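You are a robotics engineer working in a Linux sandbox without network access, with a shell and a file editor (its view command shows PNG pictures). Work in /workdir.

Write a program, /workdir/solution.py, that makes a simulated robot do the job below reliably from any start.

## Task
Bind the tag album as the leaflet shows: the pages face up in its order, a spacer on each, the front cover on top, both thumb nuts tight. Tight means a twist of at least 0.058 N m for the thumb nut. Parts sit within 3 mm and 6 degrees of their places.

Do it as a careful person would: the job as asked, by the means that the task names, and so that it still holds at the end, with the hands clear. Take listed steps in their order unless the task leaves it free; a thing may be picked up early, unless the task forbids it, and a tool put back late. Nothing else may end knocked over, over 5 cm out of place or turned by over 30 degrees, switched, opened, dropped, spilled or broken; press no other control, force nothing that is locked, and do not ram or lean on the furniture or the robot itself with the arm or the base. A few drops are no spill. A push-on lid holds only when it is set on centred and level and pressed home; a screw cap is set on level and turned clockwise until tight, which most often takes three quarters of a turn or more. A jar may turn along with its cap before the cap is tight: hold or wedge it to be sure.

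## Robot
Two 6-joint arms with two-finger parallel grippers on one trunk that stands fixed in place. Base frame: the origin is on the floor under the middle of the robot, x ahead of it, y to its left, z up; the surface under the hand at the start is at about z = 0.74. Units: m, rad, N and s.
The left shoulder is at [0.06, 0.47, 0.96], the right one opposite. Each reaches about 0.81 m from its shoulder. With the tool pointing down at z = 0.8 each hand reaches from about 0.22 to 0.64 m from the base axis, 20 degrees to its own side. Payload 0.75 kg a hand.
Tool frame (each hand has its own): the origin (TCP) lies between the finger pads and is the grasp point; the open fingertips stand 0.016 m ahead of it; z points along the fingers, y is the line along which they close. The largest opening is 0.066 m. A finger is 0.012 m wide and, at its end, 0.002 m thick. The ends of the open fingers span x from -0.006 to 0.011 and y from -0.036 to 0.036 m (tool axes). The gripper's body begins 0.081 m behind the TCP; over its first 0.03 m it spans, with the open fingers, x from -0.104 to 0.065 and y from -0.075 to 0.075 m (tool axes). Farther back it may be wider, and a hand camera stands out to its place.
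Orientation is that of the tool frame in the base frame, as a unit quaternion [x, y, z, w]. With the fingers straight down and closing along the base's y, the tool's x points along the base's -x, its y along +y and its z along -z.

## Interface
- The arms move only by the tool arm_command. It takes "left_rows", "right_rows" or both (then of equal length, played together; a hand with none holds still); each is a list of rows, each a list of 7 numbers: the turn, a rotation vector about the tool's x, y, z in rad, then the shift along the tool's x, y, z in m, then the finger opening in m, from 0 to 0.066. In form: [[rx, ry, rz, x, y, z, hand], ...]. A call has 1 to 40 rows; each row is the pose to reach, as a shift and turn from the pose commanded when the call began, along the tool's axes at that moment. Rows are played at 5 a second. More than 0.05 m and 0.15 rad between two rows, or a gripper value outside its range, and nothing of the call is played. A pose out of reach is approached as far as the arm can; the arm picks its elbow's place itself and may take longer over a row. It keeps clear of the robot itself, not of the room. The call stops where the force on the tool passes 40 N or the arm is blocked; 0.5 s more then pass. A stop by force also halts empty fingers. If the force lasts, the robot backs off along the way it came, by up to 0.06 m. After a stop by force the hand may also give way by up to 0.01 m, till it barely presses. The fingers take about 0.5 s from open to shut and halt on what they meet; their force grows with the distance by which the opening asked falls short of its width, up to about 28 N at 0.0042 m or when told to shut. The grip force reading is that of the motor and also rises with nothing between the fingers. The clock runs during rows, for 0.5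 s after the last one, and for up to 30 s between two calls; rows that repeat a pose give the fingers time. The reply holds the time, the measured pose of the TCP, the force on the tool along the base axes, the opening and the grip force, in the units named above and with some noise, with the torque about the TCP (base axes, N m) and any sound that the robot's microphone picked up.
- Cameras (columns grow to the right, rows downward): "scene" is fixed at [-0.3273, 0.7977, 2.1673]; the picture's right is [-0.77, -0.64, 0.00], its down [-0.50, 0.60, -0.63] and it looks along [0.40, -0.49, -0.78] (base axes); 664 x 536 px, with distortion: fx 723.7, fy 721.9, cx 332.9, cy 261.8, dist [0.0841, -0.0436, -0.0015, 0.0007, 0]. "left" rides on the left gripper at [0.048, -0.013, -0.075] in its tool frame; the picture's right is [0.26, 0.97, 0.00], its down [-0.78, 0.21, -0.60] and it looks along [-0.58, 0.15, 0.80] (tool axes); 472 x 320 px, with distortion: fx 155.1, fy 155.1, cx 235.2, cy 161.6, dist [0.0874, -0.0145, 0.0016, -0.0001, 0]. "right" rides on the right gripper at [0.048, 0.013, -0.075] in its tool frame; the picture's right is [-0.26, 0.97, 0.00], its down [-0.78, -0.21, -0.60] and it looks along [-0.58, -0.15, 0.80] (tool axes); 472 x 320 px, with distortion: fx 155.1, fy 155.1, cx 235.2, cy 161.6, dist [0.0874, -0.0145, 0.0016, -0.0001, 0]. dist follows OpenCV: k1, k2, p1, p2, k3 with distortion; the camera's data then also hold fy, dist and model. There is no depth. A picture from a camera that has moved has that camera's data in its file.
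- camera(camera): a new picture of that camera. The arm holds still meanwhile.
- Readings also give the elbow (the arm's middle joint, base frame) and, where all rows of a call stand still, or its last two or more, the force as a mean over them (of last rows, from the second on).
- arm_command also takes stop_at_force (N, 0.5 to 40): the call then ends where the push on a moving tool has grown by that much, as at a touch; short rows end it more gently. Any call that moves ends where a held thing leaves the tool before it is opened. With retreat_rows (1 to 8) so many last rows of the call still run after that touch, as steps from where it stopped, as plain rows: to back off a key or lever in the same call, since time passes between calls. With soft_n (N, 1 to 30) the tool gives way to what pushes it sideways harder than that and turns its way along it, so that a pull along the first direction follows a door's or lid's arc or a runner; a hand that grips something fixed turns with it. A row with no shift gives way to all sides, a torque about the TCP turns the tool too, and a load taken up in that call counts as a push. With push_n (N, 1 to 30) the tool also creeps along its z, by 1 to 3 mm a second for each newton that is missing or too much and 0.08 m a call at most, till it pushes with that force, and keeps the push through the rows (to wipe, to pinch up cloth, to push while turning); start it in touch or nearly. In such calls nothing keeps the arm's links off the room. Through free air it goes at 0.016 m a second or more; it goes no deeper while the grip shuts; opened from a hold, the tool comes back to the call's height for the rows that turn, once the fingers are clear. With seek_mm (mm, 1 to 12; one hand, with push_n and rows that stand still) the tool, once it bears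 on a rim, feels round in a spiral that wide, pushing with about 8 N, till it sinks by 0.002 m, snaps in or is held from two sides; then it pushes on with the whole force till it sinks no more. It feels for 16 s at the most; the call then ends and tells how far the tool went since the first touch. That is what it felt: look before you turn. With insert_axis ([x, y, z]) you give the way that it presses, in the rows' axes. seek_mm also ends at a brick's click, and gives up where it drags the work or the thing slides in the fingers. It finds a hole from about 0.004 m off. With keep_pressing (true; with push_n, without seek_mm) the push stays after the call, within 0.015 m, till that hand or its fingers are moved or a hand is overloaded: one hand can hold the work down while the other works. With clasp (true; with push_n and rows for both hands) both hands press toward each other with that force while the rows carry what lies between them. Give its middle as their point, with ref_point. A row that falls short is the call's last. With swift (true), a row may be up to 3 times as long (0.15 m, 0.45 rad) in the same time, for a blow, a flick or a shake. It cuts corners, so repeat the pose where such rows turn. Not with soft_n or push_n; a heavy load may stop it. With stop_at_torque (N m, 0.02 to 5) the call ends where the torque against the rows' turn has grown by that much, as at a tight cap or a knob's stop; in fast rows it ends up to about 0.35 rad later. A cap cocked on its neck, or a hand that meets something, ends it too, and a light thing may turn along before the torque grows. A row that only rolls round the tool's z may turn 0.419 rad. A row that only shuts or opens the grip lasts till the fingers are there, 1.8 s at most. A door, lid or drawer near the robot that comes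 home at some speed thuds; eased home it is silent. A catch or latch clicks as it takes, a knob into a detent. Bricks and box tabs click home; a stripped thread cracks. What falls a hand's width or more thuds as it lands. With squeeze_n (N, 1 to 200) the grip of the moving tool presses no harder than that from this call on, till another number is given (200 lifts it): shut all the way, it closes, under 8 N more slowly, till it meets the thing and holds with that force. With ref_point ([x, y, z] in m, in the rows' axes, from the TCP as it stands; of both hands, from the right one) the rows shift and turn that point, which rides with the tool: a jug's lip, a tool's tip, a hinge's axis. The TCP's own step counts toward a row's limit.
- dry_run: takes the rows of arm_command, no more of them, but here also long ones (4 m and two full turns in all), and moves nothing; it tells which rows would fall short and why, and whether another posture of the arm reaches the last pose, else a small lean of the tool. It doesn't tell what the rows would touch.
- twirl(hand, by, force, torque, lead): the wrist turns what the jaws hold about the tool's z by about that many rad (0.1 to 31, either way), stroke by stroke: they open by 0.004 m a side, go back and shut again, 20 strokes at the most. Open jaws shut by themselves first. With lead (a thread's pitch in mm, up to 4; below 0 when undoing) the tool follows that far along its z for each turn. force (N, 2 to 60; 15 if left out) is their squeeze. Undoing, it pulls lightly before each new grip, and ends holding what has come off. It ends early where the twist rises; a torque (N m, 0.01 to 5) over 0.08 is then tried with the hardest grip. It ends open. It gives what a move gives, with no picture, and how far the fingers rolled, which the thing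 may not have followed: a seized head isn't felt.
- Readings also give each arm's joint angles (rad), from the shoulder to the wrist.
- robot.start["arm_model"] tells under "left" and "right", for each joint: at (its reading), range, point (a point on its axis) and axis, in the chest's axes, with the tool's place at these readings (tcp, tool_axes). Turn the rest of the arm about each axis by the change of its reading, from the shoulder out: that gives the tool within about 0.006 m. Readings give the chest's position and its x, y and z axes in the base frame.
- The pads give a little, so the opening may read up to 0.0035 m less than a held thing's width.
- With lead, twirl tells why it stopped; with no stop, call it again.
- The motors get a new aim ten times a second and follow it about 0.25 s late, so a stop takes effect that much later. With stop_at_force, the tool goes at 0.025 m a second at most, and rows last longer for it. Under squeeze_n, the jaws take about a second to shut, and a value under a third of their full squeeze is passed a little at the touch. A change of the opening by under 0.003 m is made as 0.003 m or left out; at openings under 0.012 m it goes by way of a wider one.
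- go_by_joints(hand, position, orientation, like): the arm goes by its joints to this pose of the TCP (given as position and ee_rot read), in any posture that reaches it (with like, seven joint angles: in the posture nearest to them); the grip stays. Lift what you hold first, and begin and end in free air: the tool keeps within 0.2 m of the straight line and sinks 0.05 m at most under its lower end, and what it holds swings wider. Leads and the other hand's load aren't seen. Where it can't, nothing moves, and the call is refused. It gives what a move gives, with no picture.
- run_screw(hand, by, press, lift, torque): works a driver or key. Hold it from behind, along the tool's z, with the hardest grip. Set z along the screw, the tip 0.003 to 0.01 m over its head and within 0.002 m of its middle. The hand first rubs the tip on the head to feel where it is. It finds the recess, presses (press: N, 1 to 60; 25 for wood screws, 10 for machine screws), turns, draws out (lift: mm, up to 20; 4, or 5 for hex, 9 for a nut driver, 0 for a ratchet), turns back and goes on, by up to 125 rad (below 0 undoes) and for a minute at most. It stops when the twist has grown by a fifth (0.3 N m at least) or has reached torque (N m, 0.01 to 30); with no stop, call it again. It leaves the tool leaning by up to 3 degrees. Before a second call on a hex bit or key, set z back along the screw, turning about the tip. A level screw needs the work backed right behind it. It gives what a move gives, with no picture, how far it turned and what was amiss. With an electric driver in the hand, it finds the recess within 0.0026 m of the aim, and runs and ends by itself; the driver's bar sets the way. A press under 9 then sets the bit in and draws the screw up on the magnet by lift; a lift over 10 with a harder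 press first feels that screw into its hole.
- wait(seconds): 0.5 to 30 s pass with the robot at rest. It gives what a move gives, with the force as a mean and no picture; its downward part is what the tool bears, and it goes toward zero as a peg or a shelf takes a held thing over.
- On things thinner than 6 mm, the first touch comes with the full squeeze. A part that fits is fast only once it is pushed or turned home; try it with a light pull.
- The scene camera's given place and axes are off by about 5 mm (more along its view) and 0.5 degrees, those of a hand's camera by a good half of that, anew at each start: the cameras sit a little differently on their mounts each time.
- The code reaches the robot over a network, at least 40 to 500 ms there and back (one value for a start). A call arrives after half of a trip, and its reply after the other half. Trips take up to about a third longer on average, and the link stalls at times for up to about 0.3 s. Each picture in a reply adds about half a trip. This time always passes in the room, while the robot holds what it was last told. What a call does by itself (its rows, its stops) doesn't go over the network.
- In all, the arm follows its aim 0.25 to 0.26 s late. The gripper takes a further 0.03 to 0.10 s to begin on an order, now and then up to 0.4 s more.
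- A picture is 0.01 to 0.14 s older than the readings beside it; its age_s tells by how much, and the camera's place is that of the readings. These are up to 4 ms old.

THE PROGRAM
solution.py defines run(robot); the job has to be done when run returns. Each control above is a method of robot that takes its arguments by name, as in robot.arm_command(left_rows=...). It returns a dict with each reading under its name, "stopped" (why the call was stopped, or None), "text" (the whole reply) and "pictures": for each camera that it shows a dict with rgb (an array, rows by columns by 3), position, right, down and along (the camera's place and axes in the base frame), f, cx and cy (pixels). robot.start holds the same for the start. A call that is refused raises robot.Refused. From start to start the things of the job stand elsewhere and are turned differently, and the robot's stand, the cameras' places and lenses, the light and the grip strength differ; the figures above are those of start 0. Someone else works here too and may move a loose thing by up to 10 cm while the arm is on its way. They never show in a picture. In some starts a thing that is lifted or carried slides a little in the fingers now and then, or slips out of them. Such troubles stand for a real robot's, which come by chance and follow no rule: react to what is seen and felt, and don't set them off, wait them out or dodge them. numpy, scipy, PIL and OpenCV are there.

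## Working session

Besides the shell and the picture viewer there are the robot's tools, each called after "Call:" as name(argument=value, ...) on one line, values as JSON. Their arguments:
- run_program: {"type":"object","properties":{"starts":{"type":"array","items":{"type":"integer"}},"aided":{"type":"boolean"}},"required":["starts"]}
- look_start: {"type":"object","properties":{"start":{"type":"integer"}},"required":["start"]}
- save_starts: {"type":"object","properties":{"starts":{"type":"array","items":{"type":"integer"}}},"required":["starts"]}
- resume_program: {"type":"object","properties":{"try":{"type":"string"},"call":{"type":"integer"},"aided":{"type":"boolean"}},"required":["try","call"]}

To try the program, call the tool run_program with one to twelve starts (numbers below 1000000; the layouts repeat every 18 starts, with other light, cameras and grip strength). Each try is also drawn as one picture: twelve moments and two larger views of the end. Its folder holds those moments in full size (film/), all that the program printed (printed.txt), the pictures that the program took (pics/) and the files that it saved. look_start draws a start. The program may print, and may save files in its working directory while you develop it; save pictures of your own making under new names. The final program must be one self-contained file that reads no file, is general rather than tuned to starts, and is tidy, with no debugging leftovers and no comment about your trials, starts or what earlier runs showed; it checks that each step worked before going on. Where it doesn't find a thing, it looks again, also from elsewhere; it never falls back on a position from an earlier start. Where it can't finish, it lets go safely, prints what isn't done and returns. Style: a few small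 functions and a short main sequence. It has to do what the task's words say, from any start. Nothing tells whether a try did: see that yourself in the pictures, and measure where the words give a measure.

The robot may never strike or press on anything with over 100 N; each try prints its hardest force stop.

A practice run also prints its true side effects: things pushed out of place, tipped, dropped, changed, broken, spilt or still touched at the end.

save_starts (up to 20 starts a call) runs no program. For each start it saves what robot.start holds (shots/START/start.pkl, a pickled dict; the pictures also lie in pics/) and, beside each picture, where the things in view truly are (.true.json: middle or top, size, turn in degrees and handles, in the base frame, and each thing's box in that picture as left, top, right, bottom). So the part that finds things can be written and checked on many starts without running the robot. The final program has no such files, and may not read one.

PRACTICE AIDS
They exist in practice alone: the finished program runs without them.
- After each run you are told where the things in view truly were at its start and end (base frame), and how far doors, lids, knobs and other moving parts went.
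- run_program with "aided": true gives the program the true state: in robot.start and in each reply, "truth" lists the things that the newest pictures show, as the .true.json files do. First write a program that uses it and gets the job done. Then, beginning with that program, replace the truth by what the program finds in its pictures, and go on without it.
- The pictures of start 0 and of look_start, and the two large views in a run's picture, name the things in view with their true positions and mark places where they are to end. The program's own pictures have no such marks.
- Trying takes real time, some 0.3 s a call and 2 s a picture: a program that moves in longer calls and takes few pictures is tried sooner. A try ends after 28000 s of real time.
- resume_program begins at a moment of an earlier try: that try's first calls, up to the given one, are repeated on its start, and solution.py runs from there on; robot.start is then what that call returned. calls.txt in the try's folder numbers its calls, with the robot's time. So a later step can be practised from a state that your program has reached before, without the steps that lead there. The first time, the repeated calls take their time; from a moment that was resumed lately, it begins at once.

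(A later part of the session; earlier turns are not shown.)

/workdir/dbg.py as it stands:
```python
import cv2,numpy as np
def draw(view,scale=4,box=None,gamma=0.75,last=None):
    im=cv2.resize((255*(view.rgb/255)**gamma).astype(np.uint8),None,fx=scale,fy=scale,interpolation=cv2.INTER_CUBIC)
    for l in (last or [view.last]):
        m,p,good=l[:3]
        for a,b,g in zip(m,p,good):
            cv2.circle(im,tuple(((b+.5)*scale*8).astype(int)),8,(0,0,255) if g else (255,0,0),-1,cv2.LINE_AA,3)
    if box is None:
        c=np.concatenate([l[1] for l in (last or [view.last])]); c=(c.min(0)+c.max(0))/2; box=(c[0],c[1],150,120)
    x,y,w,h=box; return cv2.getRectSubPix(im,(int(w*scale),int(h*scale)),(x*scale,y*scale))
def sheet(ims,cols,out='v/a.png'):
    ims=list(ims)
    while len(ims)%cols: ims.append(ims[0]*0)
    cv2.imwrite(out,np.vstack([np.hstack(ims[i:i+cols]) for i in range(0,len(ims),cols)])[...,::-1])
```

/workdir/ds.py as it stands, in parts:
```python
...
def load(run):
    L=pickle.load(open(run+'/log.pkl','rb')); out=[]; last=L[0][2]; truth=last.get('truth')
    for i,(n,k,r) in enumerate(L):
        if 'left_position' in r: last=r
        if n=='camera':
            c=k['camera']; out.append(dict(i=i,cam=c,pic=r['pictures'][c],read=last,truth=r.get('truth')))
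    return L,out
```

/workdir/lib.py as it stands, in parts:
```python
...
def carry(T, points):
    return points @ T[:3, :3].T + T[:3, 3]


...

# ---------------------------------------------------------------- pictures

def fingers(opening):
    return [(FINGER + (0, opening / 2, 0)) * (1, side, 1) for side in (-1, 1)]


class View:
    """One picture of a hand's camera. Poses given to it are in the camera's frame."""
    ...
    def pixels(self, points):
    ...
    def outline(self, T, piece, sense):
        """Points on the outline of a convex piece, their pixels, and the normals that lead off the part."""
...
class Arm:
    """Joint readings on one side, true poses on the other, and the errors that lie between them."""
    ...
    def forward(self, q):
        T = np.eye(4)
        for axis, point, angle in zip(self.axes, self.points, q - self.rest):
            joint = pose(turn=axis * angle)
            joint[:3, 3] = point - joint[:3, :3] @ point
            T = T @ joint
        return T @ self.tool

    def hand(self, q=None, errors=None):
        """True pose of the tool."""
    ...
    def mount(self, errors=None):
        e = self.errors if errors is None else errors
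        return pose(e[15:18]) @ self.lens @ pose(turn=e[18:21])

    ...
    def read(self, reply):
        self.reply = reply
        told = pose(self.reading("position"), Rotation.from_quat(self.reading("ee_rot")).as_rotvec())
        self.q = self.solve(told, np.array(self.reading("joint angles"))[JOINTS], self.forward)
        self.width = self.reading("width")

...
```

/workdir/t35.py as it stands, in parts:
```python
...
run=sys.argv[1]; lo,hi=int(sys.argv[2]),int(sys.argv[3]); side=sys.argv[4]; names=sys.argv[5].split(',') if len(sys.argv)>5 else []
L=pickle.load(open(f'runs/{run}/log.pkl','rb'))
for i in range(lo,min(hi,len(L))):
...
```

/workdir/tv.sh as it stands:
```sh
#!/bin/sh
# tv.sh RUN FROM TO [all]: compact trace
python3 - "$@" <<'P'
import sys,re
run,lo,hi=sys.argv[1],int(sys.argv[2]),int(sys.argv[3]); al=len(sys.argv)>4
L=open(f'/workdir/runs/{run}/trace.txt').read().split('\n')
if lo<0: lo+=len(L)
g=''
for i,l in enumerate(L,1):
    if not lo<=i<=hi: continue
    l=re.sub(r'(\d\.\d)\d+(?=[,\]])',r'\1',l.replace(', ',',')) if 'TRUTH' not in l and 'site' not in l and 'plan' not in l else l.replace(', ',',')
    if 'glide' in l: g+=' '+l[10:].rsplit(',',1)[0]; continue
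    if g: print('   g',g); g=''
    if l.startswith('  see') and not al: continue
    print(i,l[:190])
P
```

```bash
cd /workdir && cat > t36.py <<'E'
import pickle,sys,numpy as np,cv2
from lib import *
from dbg import sheet
run=sys.argv[1]
L=pickle.load(open(f'runs/{run}/log.pkl','rb')); d=pickle.load(open(f'runs/{run}/snap_{sys.argv[2]}.pkl','rb'))
class R: start=L[0][2]
ims=[]
for i in map(int,sys.argv[3:]):
    side=L[i][1]['camera']; k=['left','right'].index(side)
    arm=Arm(R,side,d['arms'][k]['errors'])
    j=max(j for j in range(i) if L[j][0]!='camera'); arm.read(L[j][2])
    v=View(L[i][2]['pictures'][side]); sc=4
    im=cv2.resize((255*(np.asarray(v.shot['rgb'])/255)**0.55).astype(np.uint8),None,fx=sc,fy=sc,interpolation=cv2.INTER_CUBIC)
    for f in fingers(arm.width):
        p=(v.pixels(carry(inv(arm.mount()),f))+.5)*sc
        for q in p: cv2.circle(im,tuple(q.astype(int)),3,(255,0,0),-1)
    print(side,(arm.errors*1e3).round(1),(arm.hand()[:3,3]-arm.forward(arm.q)[:3,3]).round(4))
    ims.append(im[250:850,600:1500])
sheet(ims,2)
E
python3 t36.py 034_start1 6 534 537 540 561
```

```text
left [ -3.5 -13.7   0.1   8.1 -45.   10.3  43.2 -44.  -40.4  -1.   -1.8   0.4
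   0.   -2.3  -0.6  -3.9   3.6   4.3  -0.3 -10.6  14.9] [ 0.0105 -0.0041  0.0077]
left [ -3.5 -13.7   0.1   8.1 -45.   10.3  43.2 -44.  -40.4  -1.   -1.8   0.4
   0.   -2.3  -0.6  -3.9   3.6   4.3  -0.3 -10.6  14.9] [ 0.0101 -0.0046  0.0084]
left [ -3.5 -13.7   0.1   8.1 -45.   10.3  43.2 -44.  -40.4  -1.   -1.8   0.4
   0.   -2.3  -0.6  -3.9   3.6   4.3  -0.3 -10.6  14.9] [ 0.0068 -0.0101  0.0079]
left [ -3.5 -13.7   0.1   8.1 -45.   10.3  43.2 -44.  -40.4  -1.   -1.8   0.4
   0.   -2.3  -0.6  -3.9   3.6   4.3  -0.3 -10.6  14.9] [ 0.0066 -0.0105  0.0076]
```

View /workdir/v/a.png

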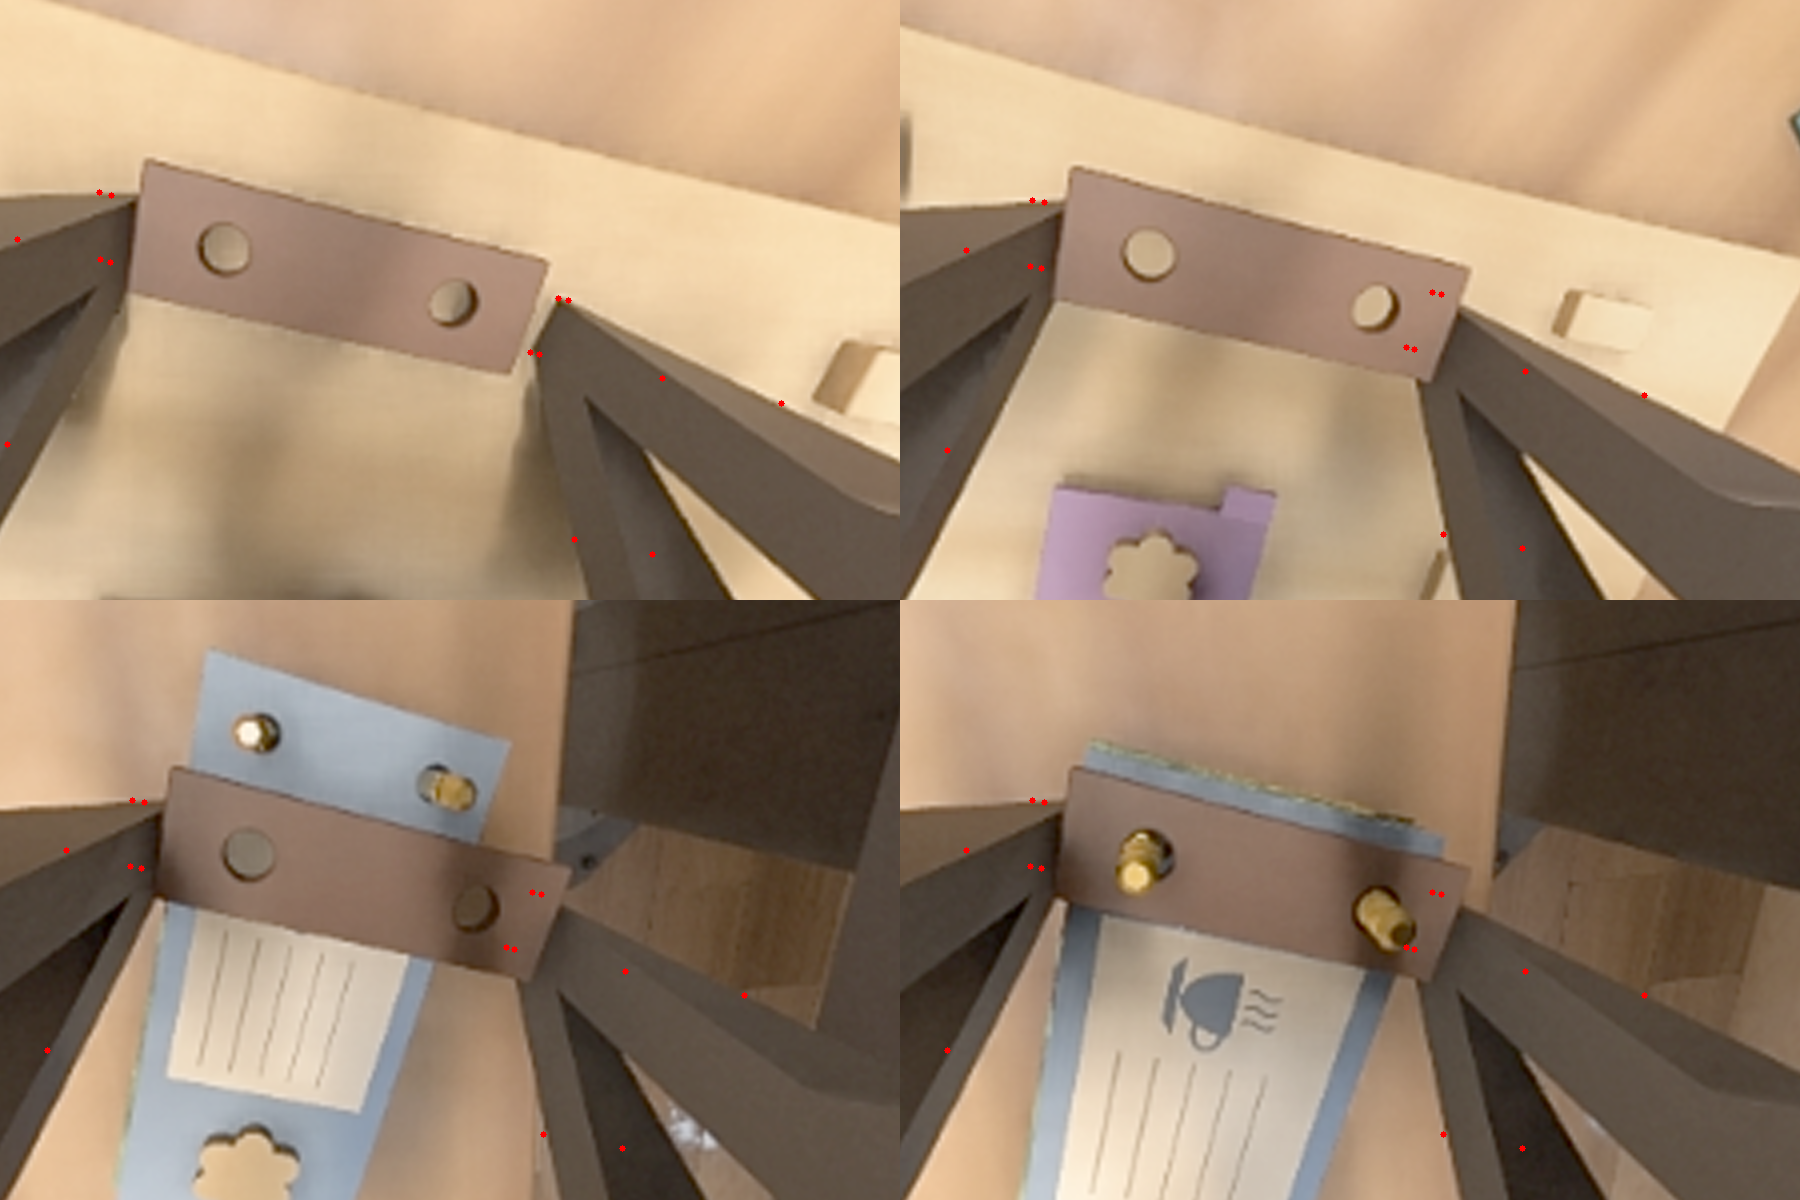

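```bash
cd /workdir && cat > t37.py <<'E'
import pickle,sys,numpy as np,cv2
from lib import *
from dbg import sheet
ims=[]
for run in sys.argv[1:]:
  L=pickle.load(open(f'runs/{run}/log.pkl','rb')); d=pickle.load(open(f'runs/{run}/snap_survey.pkl','rb'))
  class R: start=L[0][2]
  for k,side in enumerate(['left','right']):
    arm=Arm(R,side,d['arms'][k]['errors'])
    sh=[r['pictures'][side] for n,kw,r in L[:29] if n=='camera' and kw['camera']==side]
    rgb=np.median([s['rgb'] for s in sh],0)
    v=View(dict(sh[0],rgb=rgb)); sc=2.5
    im=cv2.resize((255*(rgb/255)**0.55).astype(np.uint8),None,fx=sc,fy=sc,interpolation=cv2.INTER_CUBIC)
    for f in fingers(0.0659):
        p=(v.outline(inv(arm.mount()),f,1)[1]+.5)*sc
        for q in p: cv2.circle(im,tuple(q.astype(int)),1,(255,0,0),-1)
    print(run,side,(arm.errors[15:]*1e3).round(1))
    ims.append(im[200:500,300:1050])
sheet(ims,2)
E
python3 t37.py 034_start0 034_start1 034_start3 034_start9
```

```text
034_start0 left [-0.8 -0.   1.9 -0.1 -0.5 -4.4]
034_start0 right [-3.5  2.7  1.3 -0.1 -1.6 -0.8]
034_start1 left [ -3.9   4.    4.2   1.1 -14.1  14.4]
034_start1 right [-2.9  1.2  2.   2.7  4.6  5.9]
034_start3 left [ 1.3  0.6 -1.9 -5.2  0.8 -1. ]
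034_start3 right [ 1.1 -2.  -4.6  7.7 -3.7  4.1]
034_start9 left [ 1.6  0.1 -0.8  0.5  6.1  4.2]
034_start9 right [ 1.4 -1.8 -0.   1.6  3.9  5.5]
```

View /workdir/v/a.png

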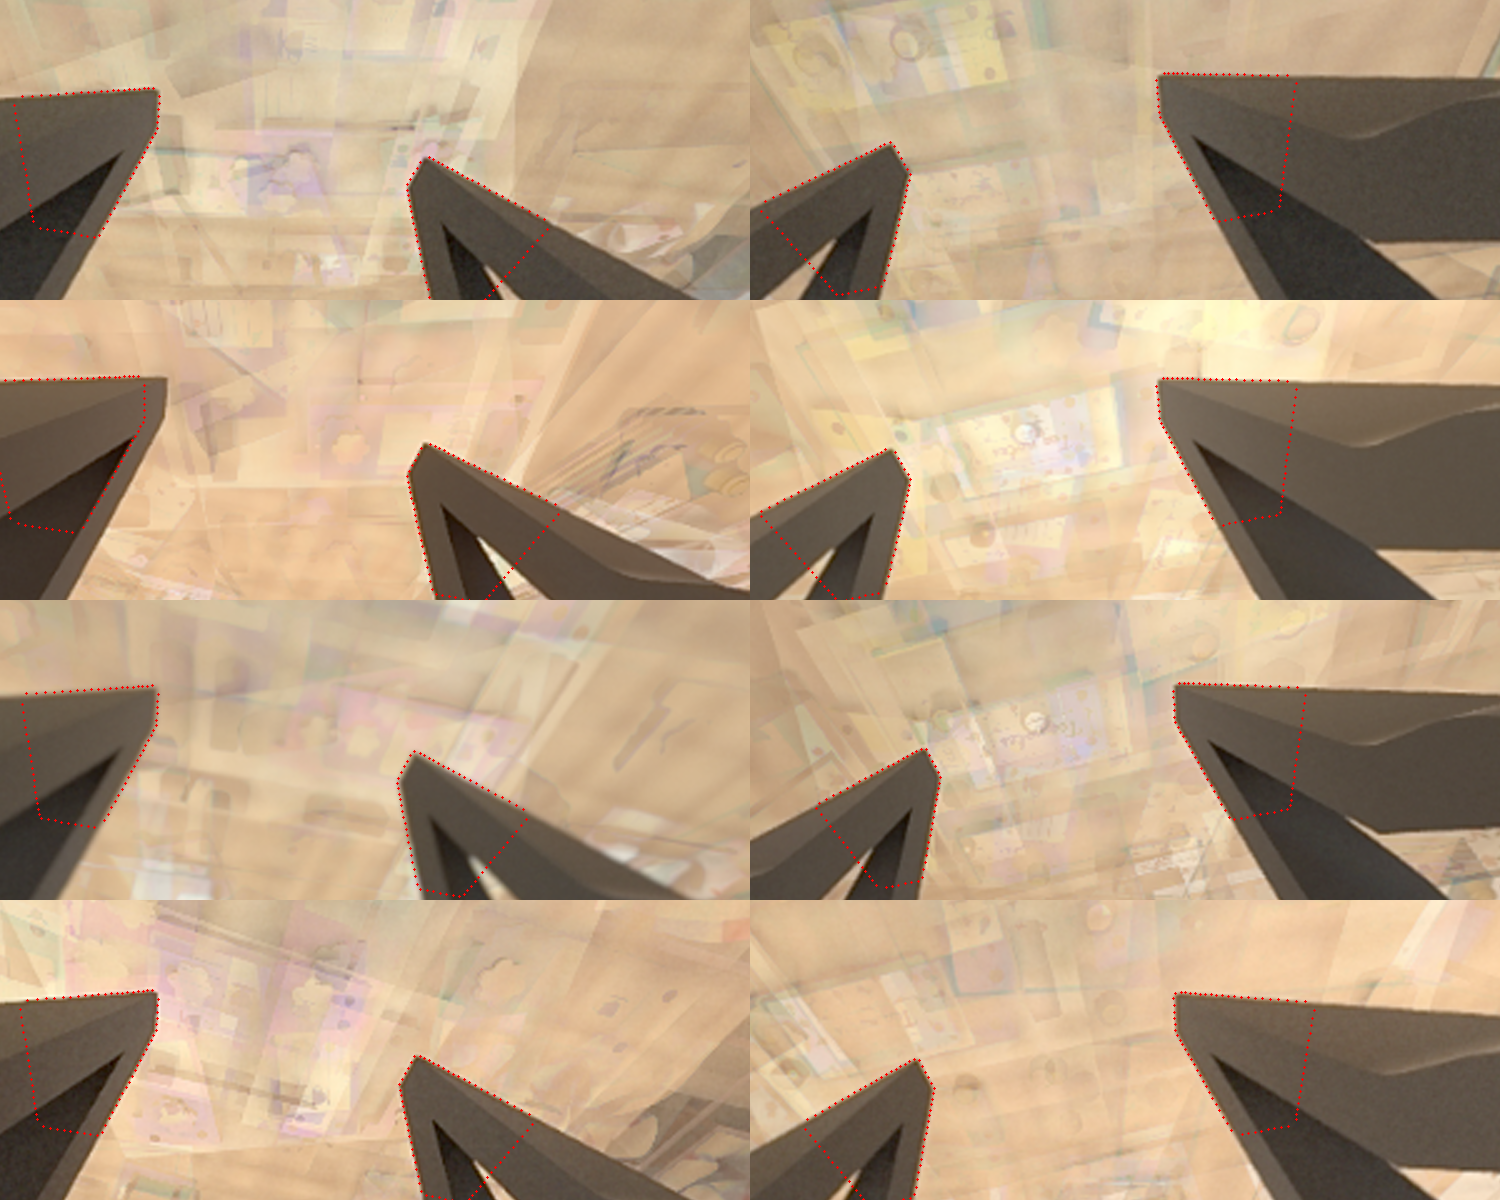

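```bash
cd /workdir && ./tv.sh 034_start9 618 650 all | cut -c1-200; python3 - <<'E'
import pickle,numpy as np
L=pickle.load(open('/workdir/runs/034_start9/log.pkl','rb'))
print([(t['name'],t['centre'],t['size'],t['yaw']) for t in L[0][2]['truth'] if 'board' in t['name']])
for i in range(600,640):
    n,k,r=L[i]
    if n=='camera': print(i,k, [(t['name'],t['centre'],t['yaw']) for t in r['truth'] if 'board' in t['name'] or 'cover' in t['name']])
    else:
        s='left' if 'left_rows' in k else 'right'
        print(i,s,r[s+'_position'],r[s+'_wrist_force'],r[s+'_ft_torque'])
E
```

```text
618 in hand thumb nut 1.0 [0.0,0.5,-0.3,-0.6,0.0,0.4]
619 depth 6.5 [0.4,1.0,-6.5,0.0] [-0.0,0.0,0.0,0.0,-0.0,0.0]
620 low 6.5 [0.4,1.0,-6.5,0.0]
621   see top [0.8,0.4] 0.99 [2.6,0.9,0.8,3.3,23.0,1.7]
622   see posts [0.8,0.4] 0.33 [0.2,0.1,-0.1,0.2,-0.1,2.8]
   g  -0.5,1.6,11.7 -3.7,1.1,8.3 -2.1,0.2,7.8 0.5,-1.2,8.2
627 fence [-0.2,-1.3,9.0,2.7]
628   see top [1.0,0.4] 0.88 [-0.8,-0.1,0.9,-2.9,22.2,0.0]
629   see posts [1.0,0.4] 0.3 [0.1,0.2,-0.0,-0.1,-0.1,1.3]
630 capped 0.73
631   see top [0.9,0.4] 0.96 [0.4,0.2,0.6,3.4,22.4,0.1]
632   see posts [0.9,0.4] 0.64 [0.2,-0.0,-0.0,-0.0,0.0,2.6]
   g  -2.7,0.6,11.9 -3.3,1.5,10.1 -0.6,0.6,7.5 -0.6,0.2,7.4
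637 fence [0.2,-0.9,8.2,1.2]
638   see top [1.0,0.4] 0.87 [-0.3,-0.5,0.3,-2.7,24.4,0.2]
639   see posts [1.0,0.4] 0.7 [-0.3,0.4,-0.1,-0.1,-0.1,-3.5]
640 capped 0.6
641   see top [0.8,0.4] 0.97 [0.3,0.2,0.1,0.7,19.3,1.4]
642   see posts [0.8,0.4] 0.67 [0.2,0.0,-0.0,-0.0,-0.0,2.5]
   g  1.1,-0.1,13.2 2.1,-1.7,12.4 1.3,-1.7,11.6 -0.7,-0.2,7.6 -0.4,-0.5,6.8 0.3,-0.9,6.7
649 fence [0.7,-1.1,6.7,4.5]
650   see top [1.0,0.4] 0.86 [0.0,-0.4,0.3,-0.8,22.6,0.9]
[('cover board', [0.398, -0.345, 0.748], [0.24, 0.3, 0.016], -87.0)]
600 right [0.2772, -0.0511, 0.8578] [-0.9, 0.1, -4.1] [0.22, -0.02, -0.05]
601 right [0.2771, -0.0514, 0.87] [-0.2, 0.5, -4.1] [0.17, -0.05, -0.05]
602 right [0.3594, -0.3398, 0.9311] [5.6, 2.8, -1.8] [0.1, -0.15, -0.02]
603 left [0.3063, 0.028, 0.8281] [-4.9, 7.9, 0.6] [-0.07, -0.16, -0.01]
604 {'camera': 'left'} [('back cover', [0.301, 0.006, 0.767], 85.0), ('front cover', [0.301, 0.007, 0.78], 85.0), ('cover board', [0.398, -0.345, 0.748], -87.0), ('page board', [0.406, 0.206, 0.748], -91.0)]
605 left [0.3214, 0.078, 0.8187] [7.0, -7.4, -2.3] [0.1, 0.05, -0.09]
606 left [0.321, 0.0816, 0.7677] [0.6, -2.2, 2.3] [0.13, 0.15, -0.15]
607 left [0.3184, 0.081, 0.7642] [0.1, 1.4, 2.2] [0.05, 0.19, -0.05]
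608 left [0.32, 0.0802, 0.7636] [-1.2, 4.3, 8.9] [0.25, 0.44, -0.2]
609 left [0.3213, 0.0791, 0.7638] [0.8, 0.7, 14.2] [0.42, 0.74, -0.22]
610 left [0.3213, 0.0789, 0.7641] [0.3, -2.7, 3.8] [0.18, 0.37, -0.04]
611 left [0.3216, 0.0798, 0.8672] [-0.1, 0.7, -3.6] [-0.08, -0.07, 0.04]
612 left [0.3628, 0.3354, 0.9305] [3.0, -2.3, -2.5] [-0.11, -0.15, 0.08]
613 right [0.2976, -0.031, 0.8544] [-5.2, -8.1, 0.2] [0.12, -0.12, 0.0]
614 {'camera': 'right'} [('back cover', [0.301, 0.006, 0.767], 85.0), ('front cover', [0.301, 0.007, 0.78], 85.0), ('page board', [0.406, 0.206, 0.748], -91.0)]
615 right [0.2969, -0.0303, 0.8705] [-0.6, -0.5, -4.7] [0.14, -0.04, -0.05]
616 right [0.3577, -0.3392, 0.9295] [7.5, 3.6, -0.3] [-0.02, -0.07, 0.03]
617 left [0.3049, 0.0282, 0.835] [-5.9, 7.9, 1.2] [-0.09, -0.17, 0.0]
618 {'camera': 'left'} [('back cover', [0.301, 0.006, 0.767], 85.0), ('front cover', [0.301, 0.007, 0.78], 85.0), ('cover board', [0.398, -0.345, 0.748], -87.0), ('page board', [0.406, 0.206, 0.748], -91.0)]
619 left [0.3228, 0.0795, 0.8159] [6.3, -6.7, -2.5] [0.12, 0.11, -0.1]
620 left [0.3193, 0.0809, 0.7675] [0.8, -0.8, 2.0] [0.09, 0.12, -0.11]
621 left [0.3188, 0.0817, 0.7661] [-0.9, 1.4, 3.0] [0.05, 0.16, -0.03]
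622 left [0.3203, 0.081, 0.7638] [-1.0, 4.1, 9.4] [0.23, 0.56, -0.14]
623 left [0.3204, 0.0806, 0.7638] [-4.7, 7.3, 10.8] [0.23, 0.48, -0.16]
624 left [0.3214, 0.0795, 0.7642] [-1.5, 2.4, 6.4] [0.27, 0.52, -0.18]
625 left [0.3223, 0.0792, 0.8692] [-0.5, 1.2, -6.0] [-0.12, -0.11, 0.08]
626 left [0.3614, 0.3365, 0.9294] [5.5, -2.9, -1.6] [-0.15, -0.19, 0.05]
627 right [0.3001, -0.0344, 0.8524] [-5.0, -9.4, 0.0] [0.12, -0.14, 0.05]
628 {'camera': 'right'} [('back cover', [0.301, 0.006, 0.767], 85.0), ('front cover', [0.301, 0.007, 0.78], 85.0), ('page board', [0.406, 0.205, 0.748], -91.0)]
629 right [0.2984, -0.0328, 0.87] [-0.9, -0.8, -4.1] [0.21, -0.02, -0.03]
630 right [0.3587, -0.339, 0.93] [5.3, 2.9, -2.2] [0.11, -0.16, -0.01]
631 left [0.3069, 0.0279, 0.8333] [-4.9, 7.8, 1.1] [-0.03, -0.05, -0.04]
632 {'camera': 'left'} [('back cover', [0.301, 0.006, 0.767], 85.0), ('front cover', [0.301, 0.007, 0.78], 85.0), ('cover board', [0.398, -0.345, 0.748], -87.0), ('page board', [0.406, 0.205, 0.748], -91.0)]
633 left [0.3199, 0.0813, 0.8169] [6.3, -6.2, -2.3] [0.14, 0.13, -0.14]
634 left [0.3227, 0.0803, 0.7695] [-5.3, 5.5, 2.9] [0.1, 0.12, -0.13]
635 left [0.3234, 0.0789, 0.768] [-2.6, 2.7, 2.4] [0.04, -0.04, -0.01]
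636 left [0.3225, 0.0789, 0.7673] [0.1, 1.0, 1.2] [0.03, -0.08, -0.02]
637 left [0.3212, 0.0802, 0.7641] [-2.3, 2.4, 1.7] [-0.09, -0.08, 0.11]
638 left [0.321, 0.08, 0.7632] [-5.8, 5.6, 6.0] [0.09, 0.07, -0.05]
639 left [0.3213, 0.0796, 0.7631] [-2.9, 6.0, 10.5] [0.24, 0.55, -0.14]
```

View /workdir/runs/034_start9/film.png

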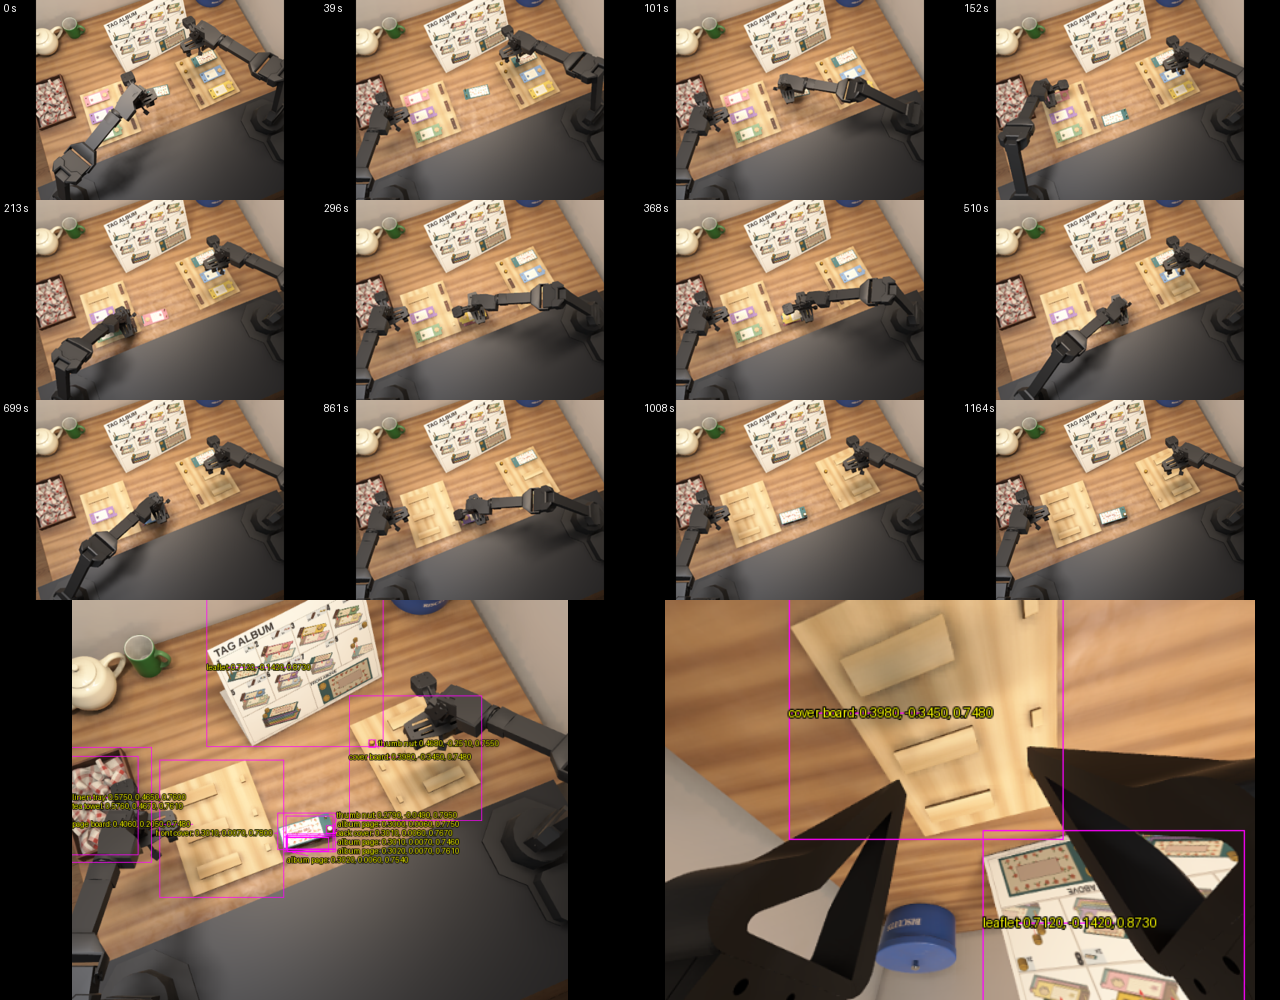

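```bash
cd /workdir && ./tv.sh 034_start0 660 712 all | cut -c1-120 | grep -v see; ./tv.sh 034_start0 775 812 all | cut -c1-120; python3 - <<'E'
import pickle,numpy as np
L=pickle.load(open('/workdir/runs/034_start0/log.pkl','rb'))
c=[i for i,(n,k,r) in enumerate(L) if k.get('stop_at_torque') and i>779]
for i in range(c[-4]-2,c[-1]+6):
    n,k,r=L[i]
    if n=='camera': print(i,k, [(t['name'],t['centre'],t['yaw']) for t in r['truth'] if 'nut' in t['name'] or 'cover' in t['name']])
    else:
        s='left' if 'left_rows' in k else 'right'
        print(i,s,r[s+'_position'],r[s+'_wrist_force'],r[s+'_ft_torque'],r[s+'_width'],r[s+'_joint angles'][6],r['left_wrist_force'])
E
```

```text
   g  0.1,0.2,2.2 -0.6,0.4,-0.5 -0.6,-0.3,-1.2
663 fence [-0.2,0.3,-2.2,-3.2]
   g  -1.7,1.7,22.7 -0.4,1.2,20.6 0.4,0.4,17.4 -0.4,-1.1,12.8 -0.7,-2.1,9.6 -0.3,-0.7,8.1 0.3,-0.7,5.5 1.0,1.5,5.1 -1.2,
680 stroke 0 [1.1,2.0,-1.1] 16.9
681 stroke 1 [0.2,1.3,0.1] 16.9
682 stroke 2 [-0.4,-1.2,1.6] 16.9
683 stroke 3 [0.4,0.0,1.1] 16.9
684 stroke 4 [0.0,-0.2,1.0] 16.9
685 stroke 5 [-0.1,-0.9,1.3] 16.9
686 stroke 6 [-0.4,-0.2,0.7] 16.9
687 stroke 7 [-0.2,0.4,0.2] 16.9
688 stroke 8 [-0.4,0.5,0.5] 16.9
689 stroke 9 [-0.0,-0.0,0.7] 16.9
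690 stroke 10 [0.2,-0.4,0.5] 17.3
691 stroke 11 [0.3,0.1,0.2] 17.3
692 stroke 12 [0.0,0.2,0.1] 16.9
693 stroke 13 [0.3,0.3,0.1] 17.3
694 stroke 14 [-0.5,-0.7,0.5] 17.3
695 stroke 15 [-0.1,-0.6,-0.0] 17.3
696 stroke 16 [0.2,0.1,-0.1] 17.3
697 stroke 17 [0.1,0.0,-0.3] 17.3
698 stroke 18 [0.2,-0.0,-0.4] 17.3
699 stroke 19 [-0.1,0.3,-0.1] 17.3
700 stroke 20 [-0.3,-0.3,0.4] 17.3
701 stroke 21 [0.4,-0.3,0.2] 17.3
702 stroke 22 [-0.1,0.0,0.0] 17.3
703 stroke 23 [-0.2,0.1,-0.1] 17.3
704 stroke 24 [0.1,0.0,-0.8] 17.3
705 stroke 25 [-0.4,0.4,-0.6] 16.6
706 stroke 26 [0.0,0.2,0.2] 16.6
707 stroke 27 [-0.2,0.2,0.4] 16.6
708 STOPPED 769 stopped in row 4 (right hand): the torque grew by the amount asked; the commanded pose is now the measur
709 proof [-0.2,0.1,0.0] 16.6
710 proof [0.1,-0.0,0.1] 16.9
711 proof [0.0,-0.0,0.1] 16.9
   g  -0.4,0.7,15.7 0.7,0.3,14.0 -0.8,-0.4,10.9 -1.7,0.4,6.6 -2.5,1.1,3.5 -1.4,0.6,1.0 1.8,-0.7,-0.4 2.5,-0.7,-1.1
783 fence [1.9,-0.3,-1.0,4.9]
784   see top [0.5,0.4] 0.89 [-1.5,0.6,1.8,4.3,5.6,-8.1]
785   see top [0.5,0.4] 0.83 [0.1,0.2,0.5,0.0,3.5,-5.3]
   g  0.9,1.1,21.4 -0.8,1.1,17.3 0.2,1.3,14.4 0.9,2.3,13.6 0.1,-0.9,11.0 -1.4,-0.7,7.9 0.4,-0.5,2.5 1.1,0.5,1.9 -0.3,-0.
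795   see top [0.5,0.4] 0.76 [0.0,0.4,-0.2,0.1,-8.6,-0.2]
796 stroke 0 [1.1,1.5,-0.8] 16.2
797 stroke 1 [1.1,2.2,-0.7] 16.6
798 stroke 2 [1.2,2.0,0.1] 16.6
799 stroke 3 [1.2,0.1,1.8] 16.9
800 stroke 4 [0.2,-0.0,2.2] 16.9
801 stroke 5 [0.1,-1.1,1.7] 16.2
802 stroke 6 [-0.2,-0.4,0.6] 15.8
803 stroke 7 [-0.5,-0.1,0.1] 15.8
804 stroke 8 [-0.5,0.7,-0.1] 15.8
805 stroke 9 [0.2,0.9,-0.7] 15.8
806 stroke 10 [0.1,0.3,-0.4] 15.8
807 stroke 11 [-0.4,0.6,0.1] 16.2
808 stroke 12 [0.3,-0.2,-0.5] 15.8
809 stroke 13 [0.4,0.5,-0.1] 10.1
810   see top [1.0,0.3] None None
811 find front cover False 0.3
812 find front cover False 0.3
904 right [0.3626, -0.03, 0.8065] [-5.5, -9.6, -1.5] [0.14, -0.14, -0.02] 0.027 0.367 [-0.3, -0.3, -0.4]
905 right [0.3628, -0.03, 0.8066] [-2.9, -4.4, -0.3] [-0.02, -0.04, -0.03] 0.0158 0.36 [0.4, 0.4, -0.2]
906 right [0.363, -0.0296, 0.8066] [3.8, 5.5, 0.7] [-0.23, 0.09, 0.06] 0.0158 1.92 [0.2, -0.2, 0.9]
907 right [0.363, -0.0297, 0.8064] [2.3, 3.1, -0.8] [-0.2, 0.12, 0.03] 0.027 1.925 [0.0, -0.2, 0.1]
908 right [0.3631, -0.03, 0.8064] [-1.3, -2.5, 0.4] [-0.04, -0.04, 0.04] 0.027 0.37 [-0.4, 0.0, 0.3]
909 right [0.363, -0.0299, 0.8063] [0.7, 2.8, 2.2] [-0.2, 0.09, 0.03] 0.0158 0.356 [-0.1, -1.1, 0.2]
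910 right [0.3625, -0.0294, 0.807] [-5.6, -8.0, -0.8] [0.32, -0.11, 0.02] 0.0158 1.927 [-0.4, -0.5, -0.6]
911 right [0.3624, -0.0294, 0.807] [0.0, 0.7, 0.8] [-0.16, 0.07, 0.01] 0.027 1.929 [0.5, -1.0, 0.1]
912 right [0.3625, -0.0293, 0.8069] [-1.0, -0.7, 0.1] [0.0, 0.0, -0.02] 0.027 0.358 [0.1, -0.2, -0.9]
913 right [0.3626, -0.0294, 0.8068] [1.7, 2.3, 0.2] [-0.03, 0.12, 0.06] 0.0162 0.356 [0.7, 0.2, -0.1]
914 right [0.3641, -0.0293, 0.8064] [4.6, 5.3, 1.4] [-0.12, 0.13, 0.07] 0.0162 1.911 [-0.2, 0.7, 0.5]
915 right [0.3636, -0.0295, 0.8063] [-2.5, -2.2, -0.7] [0.19, -0.17, 0.03] 0.027 1.918 [-0.9, -0.1, -0.4]
916 right [0.3636, -0.0302, 0.8067] [-3.5, -6.0, 0.3] [0.14, -0.15, -0.04] 0.027 0.37 [-0.3, 0.0, -0.1]
917 right [0.3635, -0.0301, 0.8067] [-0.5, -0.2, 0.0] [0.05, 0.01, 0.0] 0.0158 0.358 [0.8, 0.7, 0.3]
918 right [0.3629, -0.0301, 0.8067] [0.1, 0.2, -0.2] [-0.12, 0.1, 0.04] 0.0158 1.918 [0.7, 0.1, 0.5]
919 right [0.363, -0.03, 0.8067] [-3.2, -4.9, -1.3] [0.09, -0.09, 0.08] 0.027 1.923 [0.5, 0.4, -0.1]
920 right [0.3634, -0.0297, 0.8066] [0.7, 0.5, 0.6] [-0.14, 0.02, 0.0] 0.027 0.368 [0.2, 0.5, -0.3]
921 right [0.3635, -0.0297, 0.8067] [0.3, 0.6, 2.1] [0.0, -0.02, 0.0] 0.0101 0.361 [0.5, 0.8, 0.2]
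922 right [0.3635, -0.0297, 0.8067] [1.2, 0.4, 0.8] [-0.11, 0.05, 0.01] 0.027 0.361 [-0.1, 0.2, 0.0]
923 right [0.3637, -0.0302, 0.8603] [-0.4, -1.5, -4.8] [0.19, -0.09, 0.0] 0.027 0.36 [-0.5, -0.3, -0.2]
```

```bash
cd /workdir && python3 - <<'E'
import pickle,numpy as np
from scipy.spatial.transform import Rotation as Ro
for run in ('034_start0','034_start3'):
  L=pickle.load(open(f'/workdir/runs/{run}/log.pkl','rb'))
  c=[i for i,(n,k,r) in enumerate(L) if k.get('stop_at_torque')]
  last=0
  for i in c:
    n,k,r=L[i]; s='left' if 'left_rows' in k else 'right'
    if i-last>6:
        j=max(j for j in range(i) if L[j][0]=='camera'); print(run,j,[(t['name'],t['centre'],t['yaw']) for t in L[j][2]['truth'] if ('nut' in t['name'] or 'cover' in t['name']) and abs(t['centre'][1])<0.12])
    last=i
    a=L[i-1][2]
    if (c.index(i))%2==0: print(i,np.round(np.array(a[s+'_position'])*1e3,1),a[s+'_width'],r[s+'_width'],a[s+'_grasp_force'],r[s+'_ft_torque'][2],L[i-2][2][s+'_ft_torque'][2])
E
```

```text
034_start0 657 [('back cover', [0.35, 0.032, 0.767], 89.0), ('front cover', [0.351, 0.033, 0.78], 89.0), ('thumb nut', [0.332, -0.025, 0.795], 169.0)]
661 [333.2 -26.2 805.1] 0.0169 0.0169 18.2 0.06 -0.02
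669 [334.  -24.9 806.8] 0.0169 0.0169 18.9 0.0 -0.01
677 [334.1 -24.5 807.4] 0.0169 0.0169 19.2 0.06 -0.07
685 [333.6 -25.1 806.2] 0.0169 0.0169 18.1 0.07 -0.04
693 [333.7 -25.3 806.9] 0.0169 0.0169 17.1 0.04 -0.03
701 [334.2 -25.3 806.4] 0.0173 0.0173 16.9 0.04 -0.03
709 [333.5 -25.7 806.1] 0.0169 0.0169 18.8 0.05 -0.03
717 [333.8 -24.5 806. ] 0.0173 0.0173 16.7 0.05 0.04
725 [333.8 -25.4 805.7] 0.0173 0.0173 17.0 0.0 -0.02
733 [333.6 -25.3 805.4] 0.0173 0.0173 18.3 0.02 -0.04
741 [334.4 -24.4 806.1] 0.0173 0.0173 18.2 0.06 -0.03
749 [333.5 -24.9 805.8] 0.0173 0.0173 18.0 0.0 -0.02
757 [333.5 -25.6 805.1] 0.0173 0.0169 18.5 0.06 0.01
765 [333.8 -25.  806.2] 0.0166 0.0166 16.6 0.11 -0.04
034_start0 866 [('back cover', [0.354, 0.03, 0.767], 83.0), ('front cover', [0.353, 0.03, 0.781], 82.0), ('thumb nut', [0.33, -0.024, 0.79], -77.0), ('thumb nut', [0.363, -0.028, 0.795], 161.0)]
870 [362.  -32.5 806. ] 0.0162 0.0162 17.0 0.0 -0.01
878 [362.9 -30.8 808.1] 0.0166 0.0166 17.0 0.06 -0.04
886 [363.5 -29.  809.2] 0.0169 0.0169 18.6 0.01 0.0
894 [362.8 -29.5 807.3] 0.0158 0.0158 15.7 0.03 0.01
902 [362.8 -29.6 806.1] 0.0158 0.0158 16.4 0.06 0.04
910 [363.  -29.9 806.3] 0.0158 0.0158 16.5 0.02 0.04
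918 [363.5 -30.1 806.7] 0.0158 0.0158 16.8 0.04 -0.04
034_start3 661 [('back cover', [0.301, 0.036, 0.767], 83.0), ('front cover', [0.3, 0.036, 0.78], 83.0), ('thumb nut', [0.277, -0.018, 0.795], -1.0)]
665 [280.4 -18.4 801.3] 0.017 0.017 20.1 0.02 -0.02
673 [278.9 -19.  802. ] 0.0162 0.0162 18.0 0.0 0.04
681 [279.  -18.5 803.6] 0.016 0.016 17.9 0.0 0.02
689 [279.2 -18.4 802.7] 0.016 0.016 17.7 -0.03 0.03
697 [278.9 -19.1 802.6] 0.016 0.016 17.9 0.01 -0.03
705 [277.8 -18.9 802. ] 0.016 0.016 18.6 -0.03 -0.02
713 [278.9 -19.1 802.2] 0.016 0.016 18.1 -0.01 0.06
721 [278.  -20.1 801.2] 0.016 0.016 18.4 0.0 0.07
729 [278.5 -18.8 802. ] 0.0162 0.016 15.5 0.02 0.02
737 [279.2 -18.9 801. ] 0.016 0.016 17.5 0.01 0.0
745 [278.7 -19.  801.8] 0.0165 0.0165 16.5 0.02 0.01
753 [279.  -18.8 801.5] 0.0166 0.0165 16.3 0.0 0.05
761 [278.  -19.1 800.9] 0.0166 0.0166 16.4 -0.11 -0.01
034_start3 842 [('back cover', [0.308, 0.036, 0.767], 77.0), ('front cover', [0.306, 0.036, 0.782], 77.0), ('thumb nut', [0.311, -0.023, 0.795], 172.0), ('thumb nut', [0.278, -0.015, 0.79], -26.0)]
850 [311.6 -24.9 803. ] 0.0162 0.0162 17.7 0.04 -0.01
858 [312.  -22.6 805.1] 0.0166 0.0166 16.7 0.03 0.03
866 [311.6 -23.8 802.3] 0.0158 0.0158 17.9 0.03 0.02
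874 [311.9 -23.7 802.5] 0.016 0.016 18.5 0.03 -0.01
882 [311.6 -24.5 801.3] 0.016 0.016 18.4 0.08 -0.01
890 [311.7 -24.4 803. ] 0.0166 0.0166 16.5 0.01 -0.03
898 [311.8 -23.5 802.1] 0.0162 0.0162 16.7 0.04 0.06
906 [311.9 -23.3 802.6] 0.0163 0.0163 16.6 0.01 -0.06
914 [312.1 -23.7 802.3] 0.0166 0.0166 16.8 0.04 -0.04
922 [312.8 -23.6 802.6] 0.0166 0.0166 16.5 0.03 -0.04
930 [312.  -23.  802.4] 0.0166 0.0166 15.9 0.01 -0.02
938 [311.7 -23.8 801.9] 0.0166 0.0166 20.0 0.01 -0.02
```

```bash
cd /workdir && cat > t38.py <<'E'
import pickle,sys,numpy as np,cv2
from lib import *
from dbg import sheet
ims=[]
for a in sys.argv[1:]:
    run,i=a.split(':'); L=pickle.load(open(f'runs/{run}/log.pkl','rb')); i=int(i)
    i=min(j for j in range(i,len(L)) if L[j][0]=='camera')
    v=View(list(L[i][2]['pictures'].values())[0]); print(i)
    m=np.stack([v.maps['white'],v.maps['teal'],v.maps['blue']+v.maps['green']],-1)
    ims+=[np.asarray(v.shot['rgb']),(255*np.clip(m,0,1)).astype(np.uint8)]
sheet(ims,4)
E
python3 t38.py 034_start0:924 034_start0:932 034_start0:936 034_start0:940 034_start3:944 034_start9:613
```

```text
928
933
936
940
951
614
```

View /workdir/v/a.png

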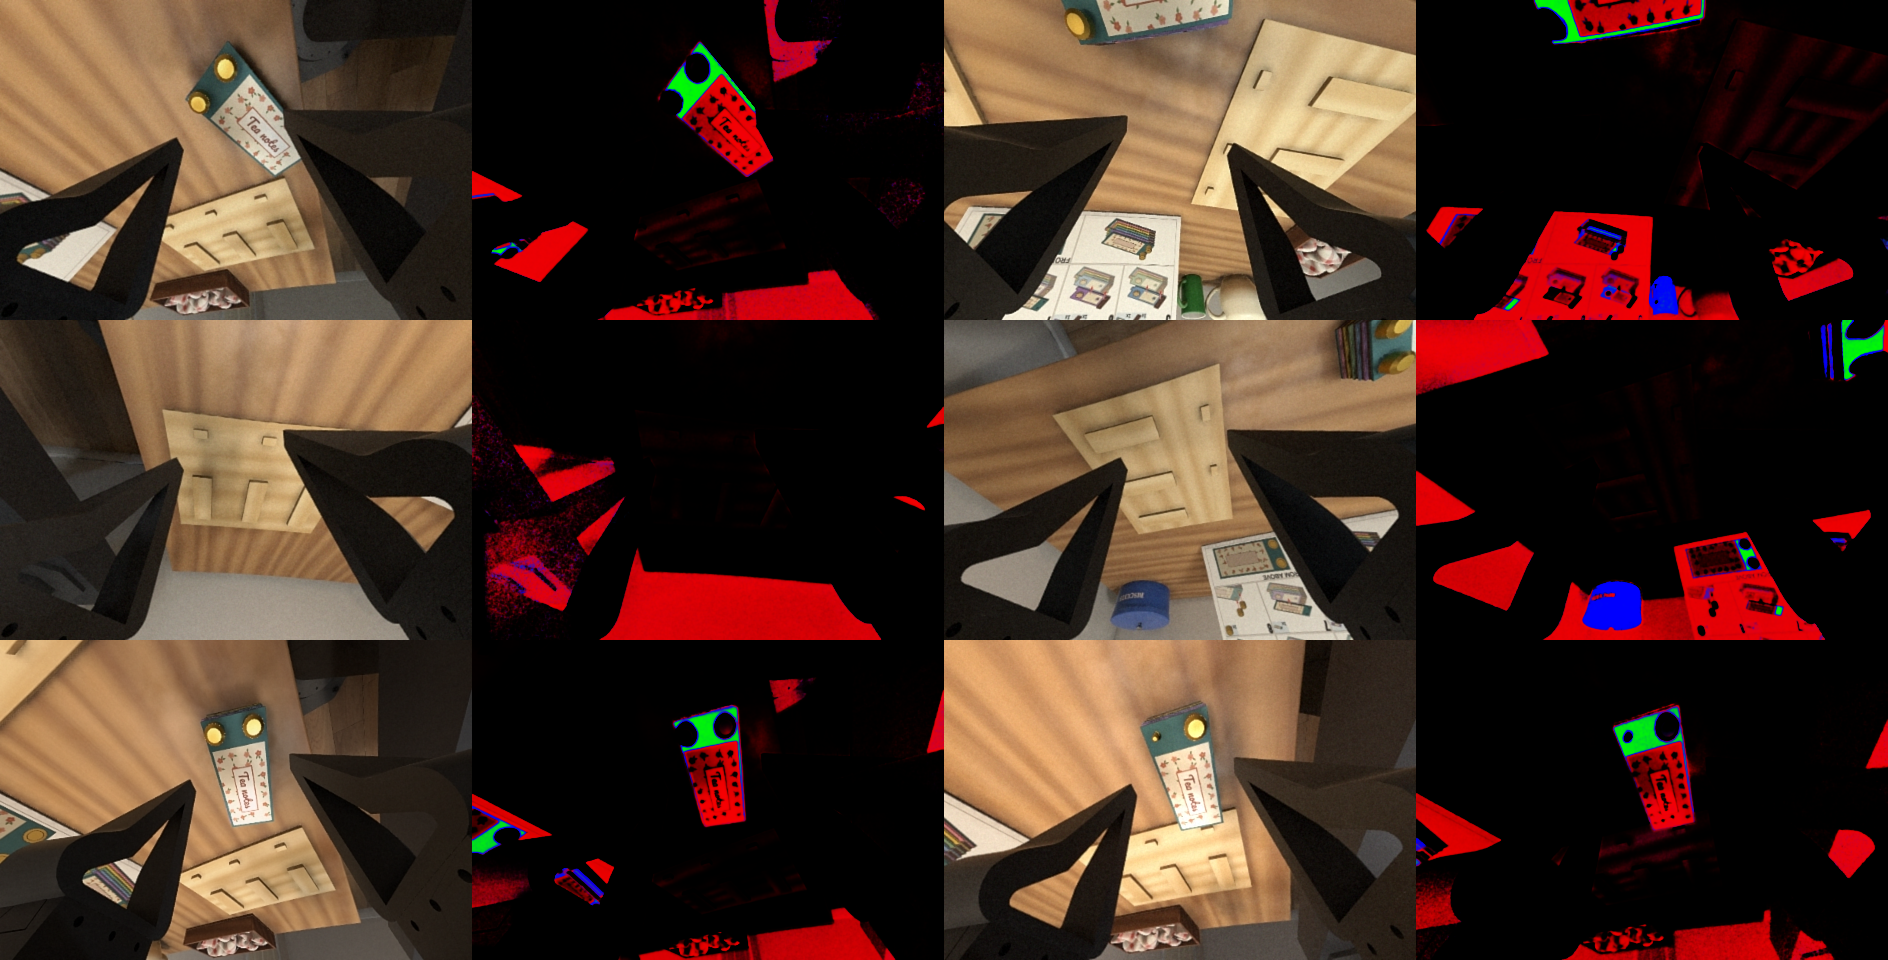

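```bash
cd /workdir && python3 - <<'E'
import pickle,numpy as np,cv2
from dbg import sheet
L=pickle.load(open('/workdir/runs/034_start1/log.pkl','rb'))
ims=[]
for i in range(311,350):
    n,k,r=L[i]
    if n=='camera':
        print(i,k['camera'],[(t['centre'],t['yaw'],t['tilt']) for t in r['truth'] if 'spacer' in t['name'] and t['centre'][1]<-0.02], L[i-1][2][k['camera']+'_position'])
        im=np.array(r['pictures'][k['camera']]['rgb']); cv2.putText(im,str(i),(4,18),0,0.6,(0,255,0),2); ims.append(im)
sheet(ims[:12],4)
print([(t['centre'],t['yaw']) for t in L[0][2]['truth'] if 'spacer' in t['name']])
E
```

```text
311 left [] [0.2986, 0.0407, 0.8281]
315 right [([0.331, -0.152, 0.758], -88.0, 0)] [0.4338, -0.1423, 0.8264]
318 right [([0.331, -0.152, 0.758], -88.0, 0)] [0.4124, -0.1633, 0.9005]
320 right [([0.331, -0.152, 0.758], -88.0, 0)] [0.4719, -0.2025, 0.8909]
322 right [([0.331, -0.152, 0.758], -88.0, 0)] [0.4055, -0.072, 0.8994]
324 right [([0.331, -0.152, 0.758], -88.0, 0)] [0.3525, -0.2432, 0.9224]
326 right [] [0.4603, -0.2789, 0.8996]
328 right [([0.331, -0.152, 0.758], -88.0, 0)] [0.4454, -0.3306, 0.8999]
331 left [([0.331, -0.152, 0.758], -88.0, 0)] [0.4026, 0.0785, 0.8888]
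334 right [([0.331, -0.152, 0.758], -88.0, 0)] [0.4818, -0.0198, 0.8027]
337 right [([0.331, -0.152, 0.758], -88.0, 0)] [0.4036, -0.0715, 0.901]
339 right [([0.331, -0.152, 0.758], -88.0, 0)] [0.3359, -0.1457, 0.833]
341 right [([0.331, -0.152, 0.758], -88.0, 0)] [0.3343, -0.145, 0.8027]
343 right [([0.331, -0.152, 0.758], -88.0, 0)] [0.3338, -0.1469, 0.7849]
349 right [([0.331, -0.152, 0.758], -88.0, 0)] [0.3338, -0.1444, 0.7737]
[([0.36, 0.172, 0.758], -73.0), ([0.456, 0.201, 0.758], -73.0), ([0.551, 0.23, 0.758], -73.0), ([0.331, -0.152, 0.758], -88.0), ([0.431, -0.149, 0.758], -88.0)]
```

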